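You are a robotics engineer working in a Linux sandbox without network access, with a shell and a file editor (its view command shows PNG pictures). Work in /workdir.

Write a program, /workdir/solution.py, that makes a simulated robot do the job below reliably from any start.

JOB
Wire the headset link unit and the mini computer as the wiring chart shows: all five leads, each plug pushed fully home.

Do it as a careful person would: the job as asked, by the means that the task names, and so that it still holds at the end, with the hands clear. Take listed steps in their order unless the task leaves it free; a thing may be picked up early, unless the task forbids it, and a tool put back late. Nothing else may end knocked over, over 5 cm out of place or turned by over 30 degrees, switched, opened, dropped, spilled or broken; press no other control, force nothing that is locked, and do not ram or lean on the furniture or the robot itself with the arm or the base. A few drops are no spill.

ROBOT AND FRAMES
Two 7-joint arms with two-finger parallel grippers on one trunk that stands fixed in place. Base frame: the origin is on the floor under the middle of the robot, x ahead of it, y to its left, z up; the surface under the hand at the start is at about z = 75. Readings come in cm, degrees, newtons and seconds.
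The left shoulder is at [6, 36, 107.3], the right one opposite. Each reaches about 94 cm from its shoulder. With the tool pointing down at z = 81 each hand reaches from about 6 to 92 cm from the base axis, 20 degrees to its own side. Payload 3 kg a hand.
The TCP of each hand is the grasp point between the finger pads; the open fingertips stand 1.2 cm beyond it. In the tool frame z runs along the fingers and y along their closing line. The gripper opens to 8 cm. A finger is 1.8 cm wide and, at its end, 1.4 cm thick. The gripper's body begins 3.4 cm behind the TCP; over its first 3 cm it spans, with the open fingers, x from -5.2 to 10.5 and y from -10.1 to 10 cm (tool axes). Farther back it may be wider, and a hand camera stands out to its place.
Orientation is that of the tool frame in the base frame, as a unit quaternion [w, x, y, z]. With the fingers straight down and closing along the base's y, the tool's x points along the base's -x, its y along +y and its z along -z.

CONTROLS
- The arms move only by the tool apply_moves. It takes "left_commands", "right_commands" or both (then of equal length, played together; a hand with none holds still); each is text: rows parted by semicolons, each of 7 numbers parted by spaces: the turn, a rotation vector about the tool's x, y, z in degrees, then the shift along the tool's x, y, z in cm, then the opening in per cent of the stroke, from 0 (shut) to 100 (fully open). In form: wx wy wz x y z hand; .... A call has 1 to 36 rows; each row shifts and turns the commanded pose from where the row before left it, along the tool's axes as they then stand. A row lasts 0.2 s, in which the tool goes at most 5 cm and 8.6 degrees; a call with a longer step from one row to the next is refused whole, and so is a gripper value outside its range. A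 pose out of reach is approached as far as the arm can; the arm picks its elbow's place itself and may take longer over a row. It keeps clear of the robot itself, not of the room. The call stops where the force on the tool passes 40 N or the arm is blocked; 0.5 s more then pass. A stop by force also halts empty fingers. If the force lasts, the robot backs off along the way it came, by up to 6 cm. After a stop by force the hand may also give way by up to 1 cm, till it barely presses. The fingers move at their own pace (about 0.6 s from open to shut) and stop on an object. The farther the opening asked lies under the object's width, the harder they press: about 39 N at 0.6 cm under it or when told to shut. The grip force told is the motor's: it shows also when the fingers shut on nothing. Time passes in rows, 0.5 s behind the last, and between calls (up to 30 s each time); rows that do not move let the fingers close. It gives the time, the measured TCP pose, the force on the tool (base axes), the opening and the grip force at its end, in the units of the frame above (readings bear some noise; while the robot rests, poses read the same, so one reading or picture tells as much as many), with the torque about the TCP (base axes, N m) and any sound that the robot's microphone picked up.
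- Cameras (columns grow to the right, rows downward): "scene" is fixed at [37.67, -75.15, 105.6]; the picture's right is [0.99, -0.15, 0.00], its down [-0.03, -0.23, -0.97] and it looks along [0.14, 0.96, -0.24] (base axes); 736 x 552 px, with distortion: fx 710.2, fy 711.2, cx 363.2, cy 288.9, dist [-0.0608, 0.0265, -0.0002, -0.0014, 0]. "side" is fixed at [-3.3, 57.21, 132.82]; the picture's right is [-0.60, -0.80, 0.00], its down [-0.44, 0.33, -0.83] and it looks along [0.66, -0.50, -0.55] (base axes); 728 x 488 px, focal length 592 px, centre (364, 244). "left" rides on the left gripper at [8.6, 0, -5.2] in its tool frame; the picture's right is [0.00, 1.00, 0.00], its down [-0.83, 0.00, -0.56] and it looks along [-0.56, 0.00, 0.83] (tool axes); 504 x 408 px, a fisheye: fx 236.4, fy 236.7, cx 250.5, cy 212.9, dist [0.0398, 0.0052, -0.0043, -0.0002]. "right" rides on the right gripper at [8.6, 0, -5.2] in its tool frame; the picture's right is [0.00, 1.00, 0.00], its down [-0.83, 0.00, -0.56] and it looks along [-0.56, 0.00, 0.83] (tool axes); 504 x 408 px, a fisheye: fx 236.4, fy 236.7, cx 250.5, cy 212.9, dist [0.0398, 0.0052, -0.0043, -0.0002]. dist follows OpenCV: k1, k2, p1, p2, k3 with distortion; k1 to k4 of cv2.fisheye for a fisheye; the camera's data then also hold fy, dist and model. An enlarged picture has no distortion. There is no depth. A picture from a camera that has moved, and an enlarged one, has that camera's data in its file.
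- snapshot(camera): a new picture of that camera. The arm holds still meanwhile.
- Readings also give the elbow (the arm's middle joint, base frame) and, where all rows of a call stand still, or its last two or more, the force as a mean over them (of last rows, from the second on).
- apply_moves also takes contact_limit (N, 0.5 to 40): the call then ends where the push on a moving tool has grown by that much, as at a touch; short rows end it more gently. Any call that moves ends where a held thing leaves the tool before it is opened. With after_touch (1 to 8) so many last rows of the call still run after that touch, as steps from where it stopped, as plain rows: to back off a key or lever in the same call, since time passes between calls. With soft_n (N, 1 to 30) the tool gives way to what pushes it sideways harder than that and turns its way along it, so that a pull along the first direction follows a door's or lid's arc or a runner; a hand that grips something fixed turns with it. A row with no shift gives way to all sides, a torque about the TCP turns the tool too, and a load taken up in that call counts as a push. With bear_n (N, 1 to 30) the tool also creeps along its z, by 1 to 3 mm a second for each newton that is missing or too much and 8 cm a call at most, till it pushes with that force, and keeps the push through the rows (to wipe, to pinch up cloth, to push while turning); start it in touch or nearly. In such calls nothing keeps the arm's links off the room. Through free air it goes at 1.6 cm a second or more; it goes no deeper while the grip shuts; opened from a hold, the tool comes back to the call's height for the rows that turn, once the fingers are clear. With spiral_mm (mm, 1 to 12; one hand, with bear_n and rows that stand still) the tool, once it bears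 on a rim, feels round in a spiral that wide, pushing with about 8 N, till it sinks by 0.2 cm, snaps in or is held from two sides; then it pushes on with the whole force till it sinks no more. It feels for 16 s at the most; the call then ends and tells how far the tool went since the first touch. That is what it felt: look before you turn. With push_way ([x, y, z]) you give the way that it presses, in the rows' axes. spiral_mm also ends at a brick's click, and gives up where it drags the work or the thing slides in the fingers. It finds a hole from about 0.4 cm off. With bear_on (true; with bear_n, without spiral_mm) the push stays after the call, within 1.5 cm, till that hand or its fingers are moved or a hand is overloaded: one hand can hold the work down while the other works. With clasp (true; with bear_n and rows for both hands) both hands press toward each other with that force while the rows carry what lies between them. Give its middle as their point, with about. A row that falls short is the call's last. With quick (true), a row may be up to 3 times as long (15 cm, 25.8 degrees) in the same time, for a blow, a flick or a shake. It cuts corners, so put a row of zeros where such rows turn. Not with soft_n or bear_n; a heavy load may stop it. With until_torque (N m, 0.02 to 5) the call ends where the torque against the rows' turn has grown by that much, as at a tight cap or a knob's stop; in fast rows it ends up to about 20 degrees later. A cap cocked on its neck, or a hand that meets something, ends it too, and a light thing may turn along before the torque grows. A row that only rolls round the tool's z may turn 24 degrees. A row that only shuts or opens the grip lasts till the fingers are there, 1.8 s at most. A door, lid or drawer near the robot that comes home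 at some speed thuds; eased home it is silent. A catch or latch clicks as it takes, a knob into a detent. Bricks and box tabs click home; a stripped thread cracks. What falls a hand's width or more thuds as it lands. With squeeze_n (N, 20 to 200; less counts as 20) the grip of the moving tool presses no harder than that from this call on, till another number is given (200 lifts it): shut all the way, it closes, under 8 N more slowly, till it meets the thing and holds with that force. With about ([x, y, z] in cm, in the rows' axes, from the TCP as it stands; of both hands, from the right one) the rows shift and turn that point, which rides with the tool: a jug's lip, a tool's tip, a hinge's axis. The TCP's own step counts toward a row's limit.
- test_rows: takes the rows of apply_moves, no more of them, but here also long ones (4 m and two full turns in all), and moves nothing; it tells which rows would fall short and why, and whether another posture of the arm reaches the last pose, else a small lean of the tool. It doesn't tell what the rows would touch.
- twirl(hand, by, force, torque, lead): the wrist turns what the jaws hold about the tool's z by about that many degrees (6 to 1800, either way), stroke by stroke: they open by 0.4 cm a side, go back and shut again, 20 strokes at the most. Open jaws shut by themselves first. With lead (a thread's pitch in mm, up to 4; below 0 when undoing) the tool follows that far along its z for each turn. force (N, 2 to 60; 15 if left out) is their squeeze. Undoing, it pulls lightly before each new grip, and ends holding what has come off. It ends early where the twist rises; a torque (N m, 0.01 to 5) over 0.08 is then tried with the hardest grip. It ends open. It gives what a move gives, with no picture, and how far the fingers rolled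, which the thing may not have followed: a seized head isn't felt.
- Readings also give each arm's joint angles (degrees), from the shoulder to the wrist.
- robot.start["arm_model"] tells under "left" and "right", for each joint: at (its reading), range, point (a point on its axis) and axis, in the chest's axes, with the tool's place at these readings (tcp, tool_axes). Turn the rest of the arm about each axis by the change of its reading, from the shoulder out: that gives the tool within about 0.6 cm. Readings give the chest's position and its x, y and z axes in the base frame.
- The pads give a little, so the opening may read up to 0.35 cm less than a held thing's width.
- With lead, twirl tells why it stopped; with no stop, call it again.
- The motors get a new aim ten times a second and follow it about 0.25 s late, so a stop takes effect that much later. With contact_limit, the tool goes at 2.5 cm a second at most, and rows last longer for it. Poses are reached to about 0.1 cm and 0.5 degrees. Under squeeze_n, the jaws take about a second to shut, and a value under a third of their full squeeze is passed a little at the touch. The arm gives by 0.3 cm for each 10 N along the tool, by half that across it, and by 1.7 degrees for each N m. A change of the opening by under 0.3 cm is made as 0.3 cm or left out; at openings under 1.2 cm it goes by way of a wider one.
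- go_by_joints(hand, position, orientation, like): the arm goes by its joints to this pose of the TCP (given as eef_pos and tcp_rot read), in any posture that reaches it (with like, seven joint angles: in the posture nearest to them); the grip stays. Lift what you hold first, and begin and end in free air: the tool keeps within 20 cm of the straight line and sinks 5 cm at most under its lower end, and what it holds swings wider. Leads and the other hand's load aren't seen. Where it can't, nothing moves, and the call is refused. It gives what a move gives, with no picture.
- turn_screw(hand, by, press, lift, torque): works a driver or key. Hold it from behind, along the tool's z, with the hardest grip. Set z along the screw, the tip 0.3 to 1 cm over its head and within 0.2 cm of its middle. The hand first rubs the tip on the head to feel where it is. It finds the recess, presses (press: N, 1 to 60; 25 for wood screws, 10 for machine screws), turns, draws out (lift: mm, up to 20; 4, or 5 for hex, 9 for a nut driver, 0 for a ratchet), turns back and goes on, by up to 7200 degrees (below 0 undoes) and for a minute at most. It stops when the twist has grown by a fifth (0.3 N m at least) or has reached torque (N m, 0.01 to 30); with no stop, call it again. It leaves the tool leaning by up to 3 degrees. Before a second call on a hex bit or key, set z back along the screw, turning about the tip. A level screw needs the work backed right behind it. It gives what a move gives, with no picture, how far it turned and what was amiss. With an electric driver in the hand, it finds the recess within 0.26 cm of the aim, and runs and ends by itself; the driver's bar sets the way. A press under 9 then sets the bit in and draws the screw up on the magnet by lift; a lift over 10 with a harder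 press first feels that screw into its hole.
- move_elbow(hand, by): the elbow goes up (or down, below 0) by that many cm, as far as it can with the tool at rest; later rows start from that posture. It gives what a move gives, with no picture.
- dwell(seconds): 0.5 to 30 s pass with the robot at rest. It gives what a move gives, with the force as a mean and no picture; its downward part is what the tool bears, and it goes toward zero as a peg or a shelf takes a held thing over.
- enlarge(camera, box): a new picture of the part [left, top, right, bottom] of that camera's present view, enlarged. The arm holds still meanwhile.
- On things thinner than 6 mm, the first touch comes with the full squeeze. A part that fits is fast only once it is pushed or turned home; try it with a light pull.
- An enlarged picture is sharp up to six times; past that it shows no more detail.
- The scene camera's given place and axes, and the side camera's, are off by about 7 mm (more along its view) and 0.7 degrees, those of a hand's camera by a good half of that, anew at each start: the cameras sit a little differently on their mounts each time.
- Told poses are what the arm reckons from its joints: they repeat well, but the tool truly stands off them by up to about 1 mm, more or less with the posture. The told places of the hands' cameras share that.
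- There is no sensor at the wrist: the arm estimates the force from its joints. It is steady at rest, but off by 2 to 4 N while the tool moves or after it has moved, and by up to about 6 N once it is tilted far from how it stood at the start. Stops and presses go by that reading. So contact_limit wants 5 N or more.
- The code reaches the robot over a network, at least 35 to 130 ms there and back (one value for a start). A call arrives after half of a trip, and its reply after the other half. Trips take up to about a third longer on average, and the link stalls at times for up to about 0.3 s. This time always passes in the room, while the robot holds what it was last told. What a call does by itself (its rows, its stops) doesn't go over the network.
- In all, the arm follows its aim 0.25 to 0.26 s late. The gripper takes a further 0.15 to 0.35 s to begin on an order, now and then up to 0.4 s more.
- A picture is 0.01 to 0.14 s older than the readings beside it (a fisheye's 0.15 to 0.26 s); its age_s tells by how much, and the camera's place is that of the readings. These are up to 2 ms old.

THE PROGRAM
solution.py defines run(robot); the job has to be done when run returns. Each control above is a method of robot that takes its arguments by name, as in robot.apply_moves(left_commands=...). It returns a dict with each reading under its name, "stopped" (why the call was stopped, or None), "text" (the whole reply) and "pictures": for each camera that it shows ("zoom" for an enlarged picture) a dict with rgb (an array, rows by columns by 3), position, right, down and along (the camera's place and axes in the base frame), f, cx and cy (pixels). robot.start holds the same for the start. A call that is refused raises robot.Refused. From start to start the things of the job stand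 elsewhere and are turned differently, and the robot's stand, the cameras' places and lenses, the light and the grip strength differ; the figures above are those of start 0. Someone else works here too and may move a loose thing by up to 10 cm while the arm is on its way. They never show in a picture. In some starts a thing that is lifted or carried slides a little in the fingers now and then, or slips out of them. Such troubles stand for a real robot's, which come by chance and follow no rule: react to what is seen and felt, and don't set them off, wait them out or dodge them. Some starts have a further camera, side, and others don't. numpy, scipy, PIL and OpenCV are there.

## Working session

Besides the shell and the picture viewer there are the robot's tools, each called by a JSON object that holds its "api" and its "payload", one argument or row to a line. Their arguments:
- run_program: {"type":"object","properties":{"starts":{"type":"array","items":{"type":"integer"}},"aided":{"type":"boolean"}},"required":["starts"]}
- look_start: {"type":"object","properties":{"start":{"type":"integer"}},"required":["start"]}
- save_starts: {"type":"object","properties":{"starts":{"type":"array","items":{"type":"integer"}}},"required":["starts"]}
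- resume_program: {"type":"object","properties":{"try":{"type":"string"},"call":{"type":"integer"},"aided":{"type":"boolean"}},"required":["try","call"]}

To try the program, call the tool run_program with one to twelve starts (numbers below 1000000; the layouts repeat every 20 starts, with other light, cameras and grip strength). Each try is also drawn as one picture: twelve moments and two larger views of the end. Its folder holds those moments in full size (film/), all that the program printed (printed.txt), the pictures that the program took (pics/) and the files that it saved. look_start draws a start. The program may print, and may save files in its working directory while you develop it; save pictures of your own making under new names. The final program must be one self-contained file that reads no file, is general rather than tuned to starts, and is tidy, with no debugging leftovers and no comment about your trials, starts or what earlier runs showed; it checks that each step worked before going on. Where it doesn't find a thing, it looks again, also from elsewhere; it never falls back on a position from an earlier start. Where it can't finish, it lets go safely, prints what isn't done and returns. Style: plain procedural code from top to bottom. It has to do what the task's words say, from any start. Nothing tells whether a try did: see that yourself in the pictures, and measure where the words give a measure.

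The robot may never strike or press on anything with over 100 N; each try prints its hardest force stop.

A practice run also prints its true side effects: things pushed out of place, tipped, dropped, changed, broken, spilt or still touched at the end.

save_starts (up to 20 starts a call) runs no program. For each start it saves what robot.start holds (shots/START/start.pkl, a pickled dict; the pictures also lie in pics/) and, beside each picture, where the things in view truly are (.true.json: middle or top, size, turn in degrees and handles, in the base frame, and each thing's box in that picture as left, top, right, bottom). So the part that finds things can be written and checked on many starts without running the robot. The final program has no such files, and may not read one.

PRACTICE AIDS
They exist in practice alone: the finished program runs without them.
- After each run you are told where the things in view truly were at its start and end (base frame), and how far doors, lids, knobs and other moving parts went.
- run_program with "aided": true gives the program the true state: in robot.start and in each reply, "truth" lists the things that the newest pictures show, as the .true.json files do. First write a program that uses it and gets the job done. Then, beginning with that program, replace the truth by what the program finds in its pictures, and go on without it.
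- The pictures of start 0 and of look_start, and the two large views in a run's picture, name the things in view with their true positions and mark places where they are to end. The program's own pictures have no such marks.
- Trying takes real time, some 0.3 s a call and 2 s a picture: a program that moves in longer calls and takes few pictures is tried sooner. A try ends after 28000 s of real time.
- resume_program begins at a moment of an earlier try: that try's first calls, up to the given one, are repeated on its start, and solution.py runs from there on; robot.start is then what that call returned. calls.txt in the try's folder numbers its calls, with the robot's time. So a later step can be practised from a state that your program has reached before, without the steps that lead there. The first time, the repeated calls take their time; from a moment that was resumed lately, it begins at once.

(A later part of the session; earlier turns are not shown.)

```bash
cd /workdir && wc -l src/*.py && cat src/00_head.py src/10_motion.py
```

```text
   67 src/00_head.py
  125 src/10_motion.py
   67 src/20_camera.py
  149 src/30_row.py
  213 src/40_leads.py
  115 src/50_grasp.py
  246 src/60_work.py
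  982 total
"""Wire the headset link unit and the mini computer as the wiring chart shows.

Lengths are in cm, angles in degrees, forces in newtons. Once the row of devices is found, all work is done in the
row's frame: x = 0 on the device fronts (the leads lie at x < 0), y along the row to the left, z = 0 on the table.
A pose is [x, y, z, yaw, tilt, roll]; with a positive tilt the fingers point forward and down.
"""
import itertools

import cv2
import numpy as np
from scipy.optimize import least_squares
from scipy.spatial.transform import Rotation

# The devices from left to right: right edge, left edge, height, colour.
DEVICES = {
    "supply": (26.8, 35.2, 7.5, (45, 48, 55)),
    "link": (10.3, 24.7, 7.5, (150, 165, 175)),
    "computer": (-13.9, 8.3, 8.0, (62, 72, 86)),
    "switch": (-25.8, -15.8, 7.5, (35, 58, 100)),
    "speaker": (-34.9, -27.7, 13.0, (38, 40, 44)),
}
DEVICE_DEPTH = 8.0
TABLE_COLOUR = (105, 112, 114)

# The sockets from left to right: place along the row, width and height of the opening (no height: round).
SOCKETS = {
    "supply OUT": (31.0, 0.65, None),
    "link POWER": (22.1, 0.65, None),
    "link VIDEO": (17.5, 1.52, 0.56),
    "link DATA": (12.9, 1.32, 0.56),
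    "computer VIDEO": (6.0, 1.52, 0.56),
    "computer HEADSET": (1.6, 1.32, 0.56),
    "computer PRINTER": (-2.8, 1.32, 0.56),
    "computer NETWORK": (-7.2, 1.29, 0.89),
    "computer SOUND": (-11.6, 0.44, None),
    "switch DESK": (-18.5, 1.29, 0.89),
    "switch UPLINK": (-23.1, 1.29, 0.89),
    "speaker IN": (-31.3, 0.44, None),
}
SOCKET_HEIGHT = 4.2

# The wiring chart: each lead's left and right socket.
WIRING = {
    "red": ("supply OUT", "link POWER"),
    "purple": ("link VIDEO", "computer VIDEO"),
    "blue": ("link DATA", "computer HEADSET"),
    "yellow": ("computer NETWORK", "switch DESK"),
    "green": ("computer SOUND", "speaker IN"),
}

# The leads' colours (hue, saturation) and their plugs' sizes (length, width and height of the body, length of the pin).
COLOURS = {"red": (-2, 0.31), "purple": (-101, 0.2), "blue": (-138, 0.34), "yellow": (51, 0.25), "green": (143, 0.2)}
BODIES = {"red": (3.0, 1.3, 1.3), "purple": (3.0, 2.1, 1.2), "blue": (3.0, 1.8, 1.1), "yellow": (3.0, 1.6, 1.4),
          "green": (3.0, 1.2, 1.2)}
PINS = {"red": 1.0, "purple": 0.9, "blue": 0.9, "yellow": 1.3, "green": 1.4}
MARKS = {lead: number + 1 for number, lead in enumerate(COLOURS)}
ROUNDING = 0.22

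FINGERS_DOWN = np.diag([-1.0, 1.0, -1.0])
CAMERA_PLACE = np.array([8.6, 0.0, -5.2])
SIDES = {"left": 1.0, "right": -1.0}
SHOULDERS = {"left": np.array([6.0, 36.0]), "right": np.array([6.0, -36.0])}
POSTURES = {"left": [-70, -42, 86, 132, 44, 66, -10], "right": [62, 42, -94, 132, 44, 66, -58]}
AHEAD, LEFT, UP = np.eye(3)
CELL = 0.02
VOXEL = 0.2


# ---------------------------------------------------------------- moving

def turn(yaw, pitch=0.0, roll=0.0):
    """Axes of a thing whose x is swung left by yaw and raised by pitch."""
    return Rotation.from_euler("ZYX", [yaw, -pitch, roll], degrees=True).as_matrix()


def angles_of(axes):
    yaw, pitch, roll = Rotation.from_matrix(axes).as_euler("ZYX", degrees=True)
    return np.array([yaw, -pitch, roll])


def tool_axes(pose):
    return turn(*pose[3:]) @ FINGERS_DOWN


def shifted(pose, x=0.0, y=0.0, z=0.0):
    return np.asarray(pose, float) + [x, y, z, 0, 0, 0]


def backed_off(pose, distance):
    """The pose drawn back along the fingers."""
    return shifted(pose, *(-distance * tool_axes(pose)[:, 2]))


def read_pose(job, hand):
    origin, axes = job["frame"][hand]
    w, x, y, z = job["reply"][hand + "_tcp_rot"]
    tool = axes.T @ Rotation.from_quat([x, y, z, w]).as_matrix()
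    return np.r_[axes.T @ (job["reply"][hand + "_eef_pos"] - origin), angles_of(tool @ FINGERS_DOWN)]


def read_force(job, hand):
    return job["frame"][hand][1].T @ job["reply"][hand + "_wrist_force"]


def set_frame(job, hand, origin, yaw):
    """From now on this hand reckons in the given frame."""
    old_origin, old_axes = job["frame"][hand]
    aim, axes = job["aim"][hand], turn(yaw)
    job["aim"][hand] = np.r_[axes.T @ (old_origin + old_axes @ aim[:3] - origin),
                             angles_of(axes.T @ old_axes @ turn(*aim[3:]))]
    job["frame"][hand] = (np.array(origin, float), axes)


def rows_through(job, hand, poses):
    """The commands that lead the hand through the poses, a row for each."""
    rows = []
    for before, pose in zip([job["aim"][hand]] + poses, poses):
        axes = tool_axes(before)
        spin = Rotation.from_matrix(axes.T @ tool_axes(pose)).as_rotvec(degrees=True)
        numbers = [*spin, *(axes.T @ (pose[:3] - before[:3])), job["opening"][hand] / 8.0 * 100]
        rows.append(" ".join("%.4f" % number for number in numbers))
    return {hand + "_commands": "; ".join(rows)}


def in_reach(job, hand, poses):
    return "every row is in reach" in job["robot"].test_rows(**rows_through(job, hand, poses))["text"]


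def send_rows(job, hand, poses, **options):
    """One call of rows. False if it was stopped or fell short; the hand's aim is then where it stands."""
    reply = job["reply"] = job["robot"].apply_moves(**rows_through(job, hand, poses), **options)
    job["snapped"] = job["snapped"] or "snap" in reply["text"]
    arrived = not reply["stopped"] and "out of reach" not in reply["text"]
    job["aim"][hand] = poses[-1] if arrived else read_pose(job, hand)
    return arrived


def move(job, hand, *waypoints, step=4.5, rest=0, **options):
    """Go through the waypoints on straight lines and stand for `rest` rows. False if the move was stopped."""
    poses, before = [], job["aim"][hand]
    for waypoint in waypoints:
        change = np.asarray(waypoint, float) - before
        count = int(np.ceil(max(np.linalg.norm(change[:3]) / step, np.abs(change[3:]).sum() / 8.0, 1)))
        poses += [before + change * (k + 1) / count for k in range(count)]
        before = poses[-1]
    poses += [before] * rest
    return all(send_rows(job, hand, poses[k:k + 36], **options) for k in range(0, len(poses), 36))


def set_opening(job, hand, opening):
    job["opening"][hand] = opening
    move(job, hand, job["aim"][hand])
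    return job["reply"][hand + "_grip_width"]


def viewing_pose(camera_place, yaw, tilt):
    """The pose that brings the hand's camera to a place."""
    pose = np.array([0, 0, 0, yaw, tilt, 0], float)
    return shifted(pose, *(camera_place - tool_axes(pose) @ CAMERA_PLACE))


def set_posture(job, hand):
    """High over the table, swing the elbow to the right: that keeps the wrist bent and far from its joints' ends."""
    pose = np.array([-20, SIDES[hand] * 22, 32, 0, 0, 0.0])
    move(job, hand, shifted(job["aim"][hand], z=max(pose[2] - job["aim"][hand][2], 0)))
    origin, axes = job["frame"][hand]
    x, y, z, w = Rotation.from_matrix(axes @ tool_axes(pose)).as_quat()
    job["reply"] = job["robot"].go_by_joints(hand=hand, position=list(origin + axes @ pose[:3]), orientation=[w, x, y, z],
                                             like=POSTURES[hand])
    job["aim"][hand] = pose


def posture_is_good(job, hand):
    tool, elbow = (np.array(job["reply"][hand + name][:2]) - SHOULDERS[hand] for name in ("_eef_pos", "_elbow"))
    swing = (tool[1] * elbow[0] - tool[0] * elbow[1]) / np.linalg.norm(tool)
    angles = job["reply"][hand + "_joint angles"]
    return (swing > 12 or angles[3] < 100) and abs(angles[4]) < 125 and angles[5] > 10


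def travel(job, hand, pose):
    """Bring the empty hand through free air to a pose, and let it come to rest there."""
    if not move(job, hand, pose, rest=3):
        set_posture(job, hand)
        move(job, hand, pose, rest=3)


def park(job, hand):
    aside = np.array([-18, SIDES[hand] * 38, 30, 0, 0, 0.0])
    if np.abs(job["aim"][hand] - aside).max() > 1:
        move(job, hand, shifted(job["aim"][hand], z=max(20 - job["aim"][hand][2], 0)))
        travel(job, hand, aside)
```

```bash
cd /workdir && cat src/60_work.py
```

```text
# ---------------------------------------------------------------- plugging in

def carrying_way(start, goal):
    """Waypoints that lift a plug over the other leads and bring it to a pose before the devices."""
    height = 7.5 if abs(start[3]) < 40 else 11.5
    lifted = backed_off(start, max(height - start[2], 0) / np.cos(np.radians(start[4])))
    return [lifted, shifted(lifted, x=min(goal[0] - lifted[0], 0)), shifted(goal, z=height - goal[2]), goal]


def choose_grasp(job, hand, scene, lead, plug, socket):
    """The best grasp of a plug that the arm can follow all the way into the socket, or None."""
    for grasp in plan_grasps(scene, lead, plug, socket)[:12]:
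        way = [backed_off(grasp["pose"], 15), grasp["pose"], *carrying_way(grasp["pose"], shifted(grasp["pushing"], x=-3.5, z=-1)),
               shifted(grasp["pushing"], x=1), backed_off(grasp["pushing"], 11)]
        if in_reach(job, hand, way):
            return grasp
    return None


def approach(job, hand, grasp):
    """Come to 6 cm from a grasp, over the devices first and then along the fingers."""
    job["opening"][hand] = grasp["opening"]
    return move(job, hand, backed_off(grasp["pose"], 15), backed_off(grasp["pose"], 6), rest=3)


def take(job, hand, pose, width):
    """Go down to the pose and shut the fingers. True if they then hold a thing of that width."""
    if move(job, hand, backed_off(pose, 2.5), step=0.5, contact_limit=9):
        move(job, hand, pose, step=0.4, contact_limit=9)
    if np.linalg.norm(read_pose(job, hand)[:3] - pose[:3]) > 0.4:
        return False
    return -0.36 < set_opening(job, hand, 0.0) - width < 0.15


def let_go(job, hand, opening):
    """Open the fingers and draw the hand back to a safe height."""
    if job["opening"][hand] < opening:
        set_opening(job, hand, opening)
    start = job["aim"][hand]
    move(job, hand, backed_off(start, 1.5), backed_off(start, 3.5), backed_off(start, max(17 - start[2], 4)))


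def pick_plug(job, hand, lead, grasp):
    """Check from close by that the plug is still there, and take it. Gives how it sits in the tool's axes, or None."""
    plug = grasp["plug"]
    if approach(job, hand, grasp):
        view = mark_leads(look(job, hand, around(plug[:3], 3.5)), job["grey"][hand])
        seen, support = fit_plug([view], lead, plug, [0.3, 0.3, 0.01, 4, 0.5, 0.5])
        shift = seen[:3] - plug[:3]
        if support > 0.4 and np.linalg.norm(shift) < 0.45 and take(job, hand, shifted(grasp["pose"], *shift), BODIES[lead][1]):
            pose = read_pose(job, hand)
            axes = turn(pose[3], plug[4])
            middle = grasp["point"] + shift + axes[:, 0] * np.linalg.norm(plug[:3] - grasp["point"])
            return {"place": (middle - pose[:3]) @ tool_axes(pose) * [1, 0, 1], "axes": tool_axes(pose).T @ axes}
    let_go(job, hand, grasp["opening"])
    return None


def holding_pose(held, lead, tip):
    """The hand's pose at which the held plug points straight ahead and has its tip at a place."""
    pose = np.r_[0, 0, 0, angles_of(held["axes"].T @ FINGERS_DOWN)]
    local_tip = held["place"] + held["axes"][:, 0] * (BODIES[lead][0] / 2 + PINS[lead])
    return shifted(pose, *(tip - tool_axes(pose) @ local_tip))


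def sight_plug_and_socket(job, hand, lead, socket, held):
    """See in one picture how the plug sits in the fingers (None if it is lost) and where the socket is."""
    pose, place = read_pose(job, hand), socket_place(socket)
    tool = tool_axes(pose)
    guess = np.r_[pose[:3] + tool @ held["place"], angles_of(tool @ held["axes"])]
    view = mark_leads(look(job, hand, np.vstack([around(guess[:3], 2), around(place, 1.8)])), job["grey"][hand])
    plug, seen = fit_held_plug(view, lead, guess), find_socket(view, socket, place, 0.3)
    if plug is None or abs(job["reply"][hand + "_grip_width"] - BODIES[lead][1]) > 0.4:
        return None, place
    return {"place": (plug[:3] - pose[:3]) @ tool, "axes": tool.T @ turn(*plug[3:])}, place if seen is None else seen


def push_ahead(job, hand, distance, idle):
    """Advance the hand's aim. Gives the force it then pushes with and how far it truly went."""
    start = read_pose(job, hand)
    move(job, hand, shifted(job["aim"][hand], x=distance), step=0.35)
    return idle - read_force(job, hand)[0], read_pose(job, hand)[0] - start[0]


def ease_off(job, hand):
    move(job, hand, shifted(job["aim"][hand], x=read_pose(job, hand)[0] - job["aim"][hand][0] - 0.03))


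def push_home(job, hand, idle):
    """Push in short steps till the plug has snapped in and bears on the front, or till the push is firm."""
    for _ in range(10):
        force, went = push_ahead(job, hand, 0.25, idle)
        if force > 29 or job["reply"]["stopped"] or (job["snapped"] and force > 13 and went < 0.05):
            break
    ease_off(job, hand)


def feel_for_socket(job, hand):
    """With the pin on the rim, feel round for the opening."""
    ease_off(job, hand)
    pose = job["aim"][hand]
    send_rows(job, hand, [pose] * 2, bear_n=10, spiral_mm=3, push_way=list(AHEAD @ tool_axes(pose)))
    job["aim"][hand] = read_pose(job, hand)


def plug_in(job, hand, lead, socket, held):
    """Bring the held plug to its socket and push it home. True if it snapped in."""
    before = socket_place(socket) - [2.5, 0, 1.15]
    if not move(job, hand, *carrying_way(job["aim"][hand], holding_pose(held, lead, before)), step=2.5, rest=3):
        return False
    for _ in range(3):
        held, place = sight_plug_and_socket(job, hand, lead, socket, held)
        if held is None:
            return False
        goal = holding_pose(held, lead, place - 0.5 * AHEAD)
        if min(room(shifted(goal, x=0.5 + PINS[lead]), BODIES[lead][1], obstacles({"plugs": []}, goal))) < -0.1:
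            return False
        if abs(goal[3:] - job["aim"][hand][3:]).max() < 4:
            move(job, hand, shifted(goal, x=-0.7), goal, step=1.0, rest=1)
            move(job, hand, shifted(goal, *(goal - read_pose(job, hand))[:3]), rest=1)
            job["snapped"], idle = False, read_force(job, hand)[0]
            force, went = push_ahead(job, hand, 0.9, idle)
            if force > 9 and went < 0.65:
                feel_for_socket(job, hand)
            if read_pose(job, hand)[0] - goal[0] > 0.62 or force <= 9:
                push_home(job, hand, idle)
            if job["snapped"]:
                return True
            move(job, hand, shifted(goal, x=-0.7), step=0.5)
        move(job, hand, holding_pose(held, lead, before), step=1.0, rest=3)
    return False


def put_back(job, hand, grasp):
    """Lay what the hand still holds where it was taken from."""
    if job["reply"][hand + "_grip_width"] > 0.6:
        move(job, hand, shifted(job["aim"][hand], x=min(grasp["pushing"][0] - 3.5 - job["aim"][hand][0], 0)), step=1.0)
        *way, _ = carrying_way(grasp["pose"], job["aim"][hand])
        move(job, hand, *way[::-1], step=2.5)
        move(job, hand, shifted(grasp["pose"], z=0.2), step=0.5, contact_limit=8)


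def drag_free(job, hand, scene, lead, plug):
    """Draw a plug that can't be gripped back by its cable, and turn it toward the devices."""
    pinch = plan_pinch(scene, lead, plug)
    if pinch is None:
        return False
    if approach(job, hand, pinch) and take(job, hand, pinch["pose"], 0.37):
        raised = shifted(job["aim"][hand], z=0.4)
        way = pinch["way"] * [1, 1, 0] - (AHEAD if plug[0] > -18 else 0)
        goal = shifted(raised, *(6 * way / np.linalg.norm(way)))
        goal[3] -= np.clip(plug[3], -40, 40)
        move(job, hand, raised, goal, step=0.5, contact_limit=12)
    let_go(job, hand, pinch["opening"])
    return True


def note_progress(job, scene, lead):
    """Note the lead's sockets whose plugs are seen home. Gives the (plug, socket) pairs still to do, the next first."""
    sitting = scene["sitting"][lead]
    job["home"] -= set(WIRING[lead])
    job["home"] |= {socket for socket, plug in sitting.items() if plug[0] + BODIES[lead][0] / 2 > -0.28}
    pairs = list(zip(sorted(scene["loose"][lead], key=lambda plug: -plug[1]), [socket for socket in WIRING[lead] if socket not in sitting]))
    if sum(socket_place(socket)[1] - plug[1] for plug, socket in pairs) < 0:
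        pairs.reverse()
    return [(plug, socket) for socket, plug in sitting.items() if socket not in job["home"]] + pairs


def use_hand(job, lead):
    """The hand on the side of the lead's sockets; the other one is put aside."""
    hand, other = ("left", "right") if sum(socket_place(socket)[1] for socket in WIRING[lead]) > 0 else ("right", "left")
    park(job, other)
    return hand


def wire_lead(job, lead, insist):
    """Work on a lead till both its plugs are seen home. Unless `insist`, leave it alone while both are hemmed in."""
    hand, drags = use_hand(job, lead), 0
    for _ in range(6):
        scene = survey_lead(job, hand, lead)
        pairs = note_progress(job, scene, lead)
        plans = []
        for plug, socket in pairs:
            plans.append((plug, socket, choose_grasp(job, hand, scene, lead, plug, socket)))
            if plans[-1][2] and plans[-1][2]["clean"]:
                plans = plans[-1:]
                break
        else:
            if not pairs or (len(pairs) == 2 and not insist):
                return
            if drags < 3 and scene["loose"][lead] and drag_free(job, hand, scene, lead, pairs[-len(scene["loose"][lead])][0]):
                drags += 1
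                continue
        plans = [plan for plan in plans if plan[2]]
        if not plans:
            return
        plug, socket, grasp = plans[0]
        held = pick_plug(job, hand, lead, grasp)
        if held is None:
            continue
        if socket in scene["sitting"][lead]:
            push_home(job, hand, read_force(job, hand)[0])
        elif plug_in(job, hand, lead, socket, held):
            job["last seen"][lead] = [socket_place(socket)] + [pose for pose in plugs_of(scene, lead) if pose is not plug]
        else:
            put_back(job, hand, grasp)
        let_go(job, hand, BODIES[lead][1] + 0.7)


# ---------------------------------------------------------------- the job

def find_the_row(job):
    """Find the devices, fix both cameras by them and take a first look at the leads."""
    views = [make_view(job["robot"].start["pictures"][hand], job["frame"][hand], np.zeros(6)) for hand in SIDES]
    place, _ = find_row(views, 75.0)
    for hand in SIDES:
        set_frame(job, hand, [*place, 75.0], 0)
    for hand, other in (("left", "right"), ("right", "left")):
        park(job, other)
        set_posture(job, hand)
        if not calibrate(job, hand):
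            return False
        survey(job, hand, SIDES[hand] * 17 - 26, SIDES[hand] * 17 + 26)
    return True


def run(robot):
    job = {"robot": robot, "reply": robot.start, "snapped": False, "home": set(), "last seen": {}, "grey": {},
           "aim": {}, "frame": {}, "mount": {}, "opening": {}, "camera axes": {}}
    for hand in SIDES:
        job["frame"][hand], job["mount"][hand], job["opening"][hand] = (np.zeros(3), np.eye(3)), np.zeros(6), 8.0
        job["aim"][hand] = read_pose(job, hand)
        camera = make_view(robot.start["pictures"][hand], job["frame"][hand], job["mount"][hand])
        job["camera axes"][hand] = tool_axes(job["aim"][hand]).T @ camera["axes"]
    if find_the_row(job):
        order = sorted(WIRING, key=lambda lead: -max([plug[0] for plug in job["last seen"].get(lead, [])], default=-99))
        for round_number in range(2):
            for lead in order:
                if not job["home"] >= set(WIRING[lead]):
                    wire_lead(job, lead, insist=round_number > 0)
    for hand in SIDES:
        park(job, hand)
    missing = [f"{lead} lead to {socket}" for lead in WIRING for socket in WIRING[lead] if socket not in job["home"]]
    print("Not done: " + ", ".join(missing) if missing else "All five leads are plugged home.")
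```

```bash
cd /workdir && cat arm.py t_a.py dev2.py mk.sh lg.sh
```

```text
import pickle,numpy as np
from core import *
np.set_printoptions(suppress=True,precision=0,linewidth=200)
S=pickle.load(open('shots/0/start.pkl','rb')); M=S['arm_model']; CH=np.array(S['chest position'])
def fk(h,q):
    m=M[h]; R=np.eye(3); t=np.zeros(3); pts=[]
    for k in range(7):
        p=np.array(m['point'][k]); a=np.array(m['axis'][k]); pts.append(R@p+t+CH)
        r=Rotation.from_rotvec(a/np.linalg.norm(a)*(q[k]-m['at'][k]),degrees=True).as_matrix()
        t=t+R@(p-r@p); R=R@r
    return R@np.array(m['tcp'])+t+CH, R@np.array(m['tool_axes']).T, pts
def swivel(h,pts):
    s,e,w=pts[1],pts[3],pts[5]; n=(w-s)/np.linalg.norm(w-s); up=UP-n*(UP@n); up/=np.linalg.norm(up); out=np.cross(up,n)*SIDES[h]
    return np.degrees(np.arctan2((e-s)@out,(e-s)@up))
def ik(h,pose,sw,q0):
    T=tool_axes(pose)
    def f(q):
        p,R,pts=fk(h,q); return np.r_[p-pose[:3],Rotation.from_matrix(R.T@T).as_rotvec(degrees=True)*0.3,(swivel(h,pts)-sw)*0.1,(q-q0)*1e-4]
    r=least_squares(f,q0); return r.x,np.abs(r.fun[:7]).max(),fk(h,r.x)[2][3]
if __name__=='__main__':
    print(M['right']['range'],M['right']['at'])
    p,R,pts=fk('left',[-11.4, 15.7, 42.3, 131.3, 130.9, -26.5, -108.9]); print(p,pts[3],swivel('left',pts))
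    for h in SIDES:
        print(h,'start swivel',swivel(h,fk(h,M[h]['at'])[2]))
        for sw in (0,30,55):
            q0,_,_=ik(h,np.array([50,20*SIDES[h],97,0,0,0.]),sw,np.array(M[h]['at'])+[0,-20*(sw>0),sw*SIDES[h],0,0,0,0])
            for x,y,z,yaw,t in ((35,35,77,0,20),(35,0,77,0,20),(50,20,77,0,30),(50,20,77,70,20),(50,20,77,-70,20),(68,35,80,0,20),(68,-5,80,0,20),(40,45,97,0,-3),(65,-10,95,0,-17)):
                q,e,el=ik(h,np.array([x,y*SIDES[h],z,yaw*SIDES[h],t,0.]),sw,q0)
                if h=='left': print(sw,(x,y,z,yaw,t),q,'%.1f'%e,'elbow',el)
from arm import *
for h in SIDES:
    q0,e,_=ik(h,np.array([46,22*SIDES[h]+3,107,0,0,0.]),-40*SIDES[h],np.array(POSTURES[h],float)); print(h,q0,e)
    for x,y,z,yaw,t in ((35,35,77,0,18),(35,0,77,0,18),(50,20,77,70,18),(50,20,77,-70,18),(68,35,80,0,29),(53,30,80,0,29),(68,-5,80,0,18),(65,-10,95,0,-17)):
        q,e,el=ik(h,np.array([x,y*SIDES[h],z,yaw,t,0.]),-40*SIDES[h],q0); print((x,y,z,yaw,t),q,'%.1f'%e,el)


# ======== development logging
import pickle, time, traceback, os
np.set_printoptions(suppress=True, linewidth=220, precision=2)
_LIMIT = 650
_J = {}
def _log(*a):
    j = _J.get("job")
    t = j["reply"].get("time_s", 0) if j else 0
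    line = "%6.1f #%d " % (t, _J.get("n", 0)) + " ".join(str(x) for x in a)
    open("log.txt", "a").write(line + "\n")
def _wrap(name, after, before=None):
    f = globals()[name]
    def g(*a, **k):
        if a and isinstance(a[0], dict) and "robot" in a[0]: _J["job"] = a[0]
        if before: before(*a, **k)
        r = f(*a, **k)
        after(r, *a, **k)
        return r
    globals()[name] = g
class _Counting:
    def __init__(s, r): s.r = r; s.start = r.start; s.Refused = r.Refused
    def __getattr__(s, n):
        f = getattr(s.r, n)
        def g(**k):
            _J["n"] = _J.get("n", 0) + 1
            if _J["n"] > _LIMIT: raise RuntimeError("call limit")
            return f(**k)
        return g
def _strip(v): return {k: x for k, x in v.items() if k not in ("picture", "rgb", "marks", "tints", "shade")} | {"n": v.get("n")}
def _a_look(r, job, hand, pts): r["n"] = _J["n"]; _J.setdefault("views", []).append(r); _J["views"] = _J["views"][-3:]
_wrap("look", _a_look)
def _q(job, hand): return " ".join("%.0f" % a for a in job["reply"][hand + "_joint angles"])
def _a_rows(r, job, hand, poses, **o):
    rep = job["reply"]
    if not r: _log("STOP", hand, rep["stopped"] or [l for l in rep["text"].split("\n") if "out of reach" in l], read_pose(job, hand), "goal", poses[-1], "F", read_force(job, hand), _q(job, hand))
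    if "heard" in rep["text"] and "snap" not in rep["text"]: _log("HEARD", [l for l in rep["text"].split("\n") if "heard" in l])
    if "spiral_mm" in o: _log("  SPIRAL", [l for l in rep["text"].split("\n") if not l.startswith(("left_", "right_", "chest", "time"))], read_pose(job, hand) - poses[-1], read_force(job, hand))
_wrap("send_rows", _a_rows)
def _a_push(r, job, hand, d, idle): _J.setdefault("trace", []).append("%.2f:%.0f%s" % (r[1], r[0], "*" if "snap" in job["reply"]["text"] else ""))
_wrap("push_ahead", _a_push)
def _a_ease(r, job, hand): _log("  push", " ".join(_J.pop("trace", [])), "F", read_force(job, hand).round(0), _q(job, hand))
_wrap("ease_off", _a_ease)
def _a_survey(r, job, hand, *a):
    _log("survey", hand, np.array(a), " ".join("%s%d+%d" % (k[0], len(r["sitting"][k]), len(r["loose"][k])) for k in WIRING if plugs_of(r, k)))
    pickle.dump({"scene": {**r, "cables": r["cables"].astype(np.float32), "marks": r["marks"].astype(np.uint8)}, "views": [_strip(v) for v in _J["views"]], "grey": job["grey"][hand], "args": a}, open("survey%03d.pkl" % _J["n"], "wb"))
_wrap("survey", _a_survey)
_wrap("calibrate", lambda r, job, hand: _log("calibrate", hand, r, job["frame"][hand][0], job["mount"][hand]))
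_wrap("set_posture", lambda r, job, hand: _log("posture", hand, _q(job, hand)))
_wrap("note_progress", lambda r, job, scene, lead: _log(" state", lead, "in", np.array([p[0] + 1.5 for p in scene["sitting"][lead].values()]), *[p.round(1) for p in scene["loose"][lead]], "todo", [s for _, s in r]))
_wrap("choose_grasp", lambda r, job, hand, scene, lead, seen, socket: _log(" plan", socket, r and (r["pose"].round(1), round(r["opening"], 1), round(r["score"], 2), bool(r["clean"]))))
_wrap("in_reach", lambda r, job, hand, poses: r or _log("  UNREACHABLE", poses[1].round(0)))
_wrap("plan_pinch", lambda r, *a: _log(" PINCH", r))
_wrap("take", lambda r, job, hand, pose, w: _log("  take", r, read_pose(job, hand)[:3] - pose[:3], job["reply"][hand + "_grip_width"], w, _q(job, hand)))
def _dump_fit(view, lead, guess, r):
    pickle.dump({"view": _strip(view), "lead": lead, "guess": guess, "fit": r, "grey": _J["job"]["grey"]}, open("fit%03d.pkl" % _J["n"], "wb"))
def _a_fit(r, views, lead, guess, spread, outlines=None):
    if len(views) == 1 and outlines is None and spread[0] < 1:
        _log("  near", r[0] - guess, "support %.2f" % r[1]); _dump_fit(views[0], lead, guess, r)
_wrap("fit_plug", _a_fit)
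def _a_held(r, view, lead, guess): _log("  held", None if r is None else r - guess); _dump_fit(view, lead, guess, (guess if r is None else r, 0))
_wrap("fit_held_plug", _a_held)
_wrap("sight_plug_and_socket", lambda r, job, hand, lead, socket, held: _log("  socket", socket, (r[1] - socket_place(socket))[1:], "width", job["reply"][hand + "_grip_width"]))
_wrap("plug_in", lambda r, job, hand, lead, socket, held: _log(" plug_in", socket, r))
_run = run
def run(robot):
    t0 = time.time()
    try:
        _run(_Counting(robot))
    except Exception:
        _log(traceback.format_exc()); print(traceback.format_exc()[-600:])
    _log("END real", round(time.time() - t0))
#!/bin/bash
# mk.sh [dev tail]
cd /workdir; cat src/[0-9]*.py > core.py; if [ -n "$1" ]; then cat core.py $1 > solution.py; else cp core.py solution.py; fi; python3 -m py_compile solution.py
#!/bin/bash
# lg.sh run [grep -E pattern]
sed 's/np.float64//g; s/array//g; s/  */ /g; s/\[ /[/g; s/the force on the tool changed by as much as was asked; the commanded pose now lies on the row.s line, as far along as the tool got/touch/' runs/$1/log.txt | grep -E "${2:-.}" | cut -c1-${3:-200}
```

```bash
cd /workdir && cat src/20_camera.py src/30_row.py
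```

```text
# ---------------------------------------------------------------- pictures

def make_view(picture, frame, mount):
    """A picture with its camera put into a frame and corrected by the error of the camera's mount."""
    origin, frame_axes = frame
    axes = np.array([picture["right"], picture["down"], picture["along"]], float).T
    place = np.asarray(picture["position"], float) + axes @ mount[:3]
    axes = axes @ Rotation.from_rotvec(mount[3:], degrees=True).as_matrix()
    return {"picture": picture, "rgb": picture["rgb"], "place": frame_axes.T @ (place - origin),
            "axes": frame_axes.T @ axes, "centre": np.array([picture["cx"], picture["cy"]], float),
            "focal": np.array([picture["f"], picture.get("fy", picture["f"])], float),
            "fisheye": picture["dist"] if picture.get("model") == "fisheye" else None}


def project(view, points):
    local = (np.asarray(points, float) - view["place"]) @ view["axes"]
    if view["fisheye"] is None:
        return view["centre"] + view["focal"] * local[..., :2] / np.maximum(local[..., 2:], 1e-3)
    radius = np.linalg.norm(local[..., :2], axis=-1, keepdims=True) + 1e-9
    angle = np.arctan2(radius, local[..., 2:])
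    bent = angle * (1 + sum(k * angle ** (2 * n + 2) for n, k in enumerate(view["fisheye"])))
    return view["centre"] + view["focal"] * local[..., :2] / radius * bent


def sight_lines(view, pixels):
    """Directions of an enlarged picture's pixels."""
    flat = (pixels - view["centre"]) / view["focal"]
    lines = np.concatenate([flat, np.ones_like(flat[..., :1])], -1) @ view["axes"].T
    return lines / np.linalg.norm(lines, axis=-1, keepdims=True)


def sample(image, pixels, outside=0.0):
    """The image's values at a grid (rows by columns by 2) of pixel places."""
    return cv2.remap(image, np.ascontiguousarray(pixels, np.float32), None, cv2.INTER_LINEAR,
                     borderMode=cv2.BORDER_CONSTANT, borderValue=(outside,) * 4)


def plane_grid(corner, across, down, width, height, cell):
    a, b = np.meshgrid(np.arange(round(width / cell)) * cell, np.arange(round(height / cell)) * cell)
    return np.asarray(corner, float) + a[..., None] * across + b[..., None] * down


def snapshot(job, hand):
    picture = job["robot"].snapshot(camera=hand)["pictures"][hand]
    return make_view(picture, job["frame"][hand], job["mount"][hand])


def look(job, hand, points):
    """An enlarged picture, from the resting hand's camera, of the part of its view that holds the points."""
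    lens = job["robot"].start["pictures"][hand]
    pose = read_pose(job, hand)
    tool = tool_axes(pose)
    view = make_view(lens, job["frame"][hand], job["mount"][hand])
    view["place"], view["axes"] = pose[:3] + tool @ CAMERA_PLACE, tool @ job["camera axes"][hand]
    pixels = project(view, points)
    size = np.array(lens["rgb"].shape[1::-1])
    half = np.clip(np.ptp(pixels, axis=0).max() / 2, 42, size.min() / 2)
    middle = np.clip((pixels.min(0) + pixels.max(0)) / 2, half, size - half)
    box = [int(round(edge)) for edge in (*(middle - half), *(middle + half))]
    picture = job["robot"].enlarge(camera=hand, box=box)["pictures"]["zoom"]
    return make_view(picture, job["frame"][hand], job["mount"][hand])


def around(point, radius):
    return np.asarray(point, float) + radius * np.vstack([np.eye(3), -np.eye(3)])


# ---------------------------------------------------------------- the row of devices

def row_pattern():
    """Points on the devices and on the table round them, with their colours."""
    points, colours = [], []
    for right, left, height, colour in DEVICES.values():
        for y in np.arange(right + 0.6, left - 0.5, 1.2):
            points += [(x, y, height) for x in (0.6, 3.0, 5.0, DEVICE_DEPTH - 1.0)]
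            points += [(0, y, z) for z in (0.6, 2.8, height - 0.6)]
            points += [(x, y, 0) for x in (-0.7, -1.5, -3.0, -5.0)]
            colours += [colour] * 7 + [TABLE_COLOUR] * 4
    return np.array(points, float), np.array(colours, float)


def find_row(views, table):
    """Rough place (x, y in the base frame) of the row's origin in wide views, and how well the row fits there."""
    points, colours = row_pattern()
    wanted = np.log(colours)
    wanted = wanted - 0.5 * wanted.mean(1, keepdims=True)
    best, score = np.array([65.0, 0.0]), -1.0
    for reach, pitch in ((25.0, 1.25), (1.5, 0.25)):
        offsets = np.arange(-reach, reach + 0.01, pitch)
        places = np.array([(best[0] + dx, best[1] + dy, table) for dx in offsets for dy in offsets])
        scores = np.zeros(len(places))
        for view in views:
            seen = sample(view["rgb"], project(view, places[:, None] + points)).astype(float)
            weight = (seen.sum(2, keepdims=True) > 25) + 1e-6
            seen = np.log(seen + 5)
            seen = seen - 0.5 * seen.mean(2, keepdims=True)
            a = seen - (seen * weight).sum(1, keepdims=True) / weight.sum(1, keepdims=True)
            b = wanted - (wanted * weight).sum(1, keepdims=True) / weight.sum(1, keepdims=True)
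            fit = (a * b * weight).sum((1, 2)) / np.sqrt((a * a * weight).sum((1, 2)) * (b * b * weight).sum((1, 2)) + 1e-9)
            scores += fit * np.sqrt(weight.mean((1, 2))) / len(views)
        best, score = places[scores.argmax(), :2], scores.max()
    return best, score


def socket_place(name):
    return np.array([0.0, SOCKETS[name][0], SOCKET_HEIGHT])


def template_grid(half_width, half_height):
    return np.meshgrid(*(np.arange(-int(half / CELL), int(half / CELL) + 1) * CELL for half in (half_width, half_height)))


def match_template(view, template, middle, across, down, reach):
    """How well a flat template matches at each shift of up to `reach` from `middle`; None if that is out of view."""
    height, width = np.array(template.shape) * CELL + 2 * reach
    corner = middle - across * (width - CELL) / 2 - down * (height - CELL) / 2
    pixels = project(view, plane_grid(corner, across, down, width, height, CELL))
    if pixels.min() < 0 or (pixels > np.array(view["rgb"].shape[1::-1]) - 1).any():
        return None
    template = cv2.GaussianBlur(template.astype(np.float32), (0, 0), 0.04 / CELL)
    return cv2.matchTemplate(sample(view["rgb"].astype(np.float32).mean(2), pixels), template, cv2.TM_CCOEFF_NORMED)


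def best_shift(match, least):
    """The shift (across, down) of a match's peak; None if the peak is weak or on the border."""
    r, c = np.unravel_index(match.argmax(), match.shape)
    if match[r, c] < least or min(r, c) == 0 or max(r, c) == len(match) - 1:
        return None
    fine = [(p[0] - p[2]) / (2 * (p[0] - 2 * p[1] + p[2]) - 1e-9) for p in (match[r, c - 1:c + 2], match[r - 1:r + 2, c])]
    return (np.array([c, r]) + fine - (len(match) - 1) / 2) * CELL


def match_socket(view, name, middle, reach):
    """Match a socket as it looks from straight ahead: a black opening in a light rim on its device's front."""
    _, width, height = SOCKETS[name]
    a, b = template_grid(width / 2 + 0.3, (height or width) / 2 + 0.3)
    outside = np.hypot(a, b) - width / 2 if height is None else np.maximum(abs(a) - width / 2, abs(b) - height / 2)
    front = (np.mean(DEVICES[name.split()[0]][3]) - 25) / 95
    template = np.clip(outside / CELL + 0.5, 0, 1) + (front - 1) * np.clip((outside - 0.09) / CELL + 0.5, 0, 1)
    return match_template(view, template, middle, LEFT, UP, reach)


def find_socket(view, name, middle, reach):
    """Where on the devices' front a socket is seen, or None."""
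    match = match_socket(view, name, middle, reach)
    shift = None if match is None else best_shift(match, 0.72)
    return None if shift is None else middle + [0, *shift]


def sight_sockets(view, reach):
    """Sightings (picture, frame, true place, pixel) of the sockets. They first vote on a common shift."""
    matches = [match_socket(view, name, socket_place(name), reach) for name in SOCKETS]
    near = np.ones((int(0.25 / CELL),) * 2)
    votes = [cv2.dilate(np.maximum(match, 0) ** 3, near) + 0.1 * match for match in matches if match is not None]
    shift = best_shift(sum(votes), 0.5) if votes else None
    if shift is None:
        return []
    seen = {name: find_socket(view, name, socket_place(name) + [0, *shift], 0.26) for name in SOCKETS}
    return [(view["picture"], None, socket_place(name), project(view, seen[name])) for name in SOCKETS if seen[name] is not None]


def sight_pads(job, hand):
    """Sightings of the two fingertips, at the corner where the black pad meets the white finger."""
    pose = read_pose(job, hand)
    tool = tool_axes(pose)
    view = look(job, hand, around(pose[:3], job["opening"][hand] / 2 + 2.4))
    a, b = template_grid(0.6, 0.5)
    template = np.where((a > 0.45) | (b > 0), 0.45, a > 0)
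    sightings = []
    for outward in (tool[:, 1], -tool[:, 1]):
        corner = pose[:3] + tool @ [0.9, 0, 0.95] + outward * (job["reply"][hand + "_grip_width"] / 2 + 0.96)
        match = match_template(view, template, corner, outward, tool[:, 2], 0.7)
        shift = None if match is None else best_shift(match, 0.8)
        if shift is not None:
            pixel = project(view, corner + shift[0] * outward + shift[1] * tool[:, 2])
            sightings.append((view["picture"], job["frame"][hand], corner, pixel))
    return sightings


def fit_row(job, hand, sightings):
    """Fit the row's frame and the camera's mount to the sightings. Gives the typical miss in cm."""
    def misses(values):
        out = []
        for picture, frame, place, pixel in sightings:
            view = make_view(picture, frame or (values[:3], turn(values[3])), values[4:])
            out += list((project(view, place) - pixel) / view["focal"] * np.linalg.norm(place - view["place"]) / 0.015)
        return np.r_[out, values[4:7] / [0.25, 0.25, 0.6], values[7:] / 0.3, values[3] / 2.0]

    origin, axes = job["frame"][hand]
    fit = least_squares(misses, np.r_[origin, angles_of(axes)[0], job["mount"][hand]], loss="soft_l1")
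    set_frame(job, hand, fit.x[:3], fit.x[3])
    job["mount"][hand] = fit.x[4:]
    return np.median(np.abs(fit.fun[:-7])) * 0.015


def calibrate(job, hand):
    """Look at this hand's half of the sockets from several sides and at its fingers. That fixes row and camera."""
    side = SIDES[hand]
    stations = [(25, 0, 22), (14, 25, 22), (17, 0, 48), (19, -25, 22), (6, 0, 22), (12, 0, 0),
                (20, 10, 35), (10, -10, 35), (26, 0, 40)]
    sockets, pads, good_views = [], [], 0
    job["opening"][hand] = 5.0
    for y, yaw, tilt in stations:
        target = np.array([0, side * y, SOCKET_HEIGHT])
        travel(job, hand, viewing_pose(target - 21 * turn(side * yaw, tilt - 66)[:, 0], side * yaw, tilt))
        found = sight_sockets(look(job, hand, around(target, 11)), 0.5 if len(sockets) > 5 else 1.5)
        sockets += found
        good_views += len(found) >= 2
        if good_views >= 5 and len(pads) < 2:
            travel(job, hand, [-14, side * y, 20, 0, -20, 0])
            pads = sight_pads(job, hand)
        if sockets and fit_row(job, hand, sockets + pads) < 0.03 and len(pads) == 2:
            return True
    return False
```

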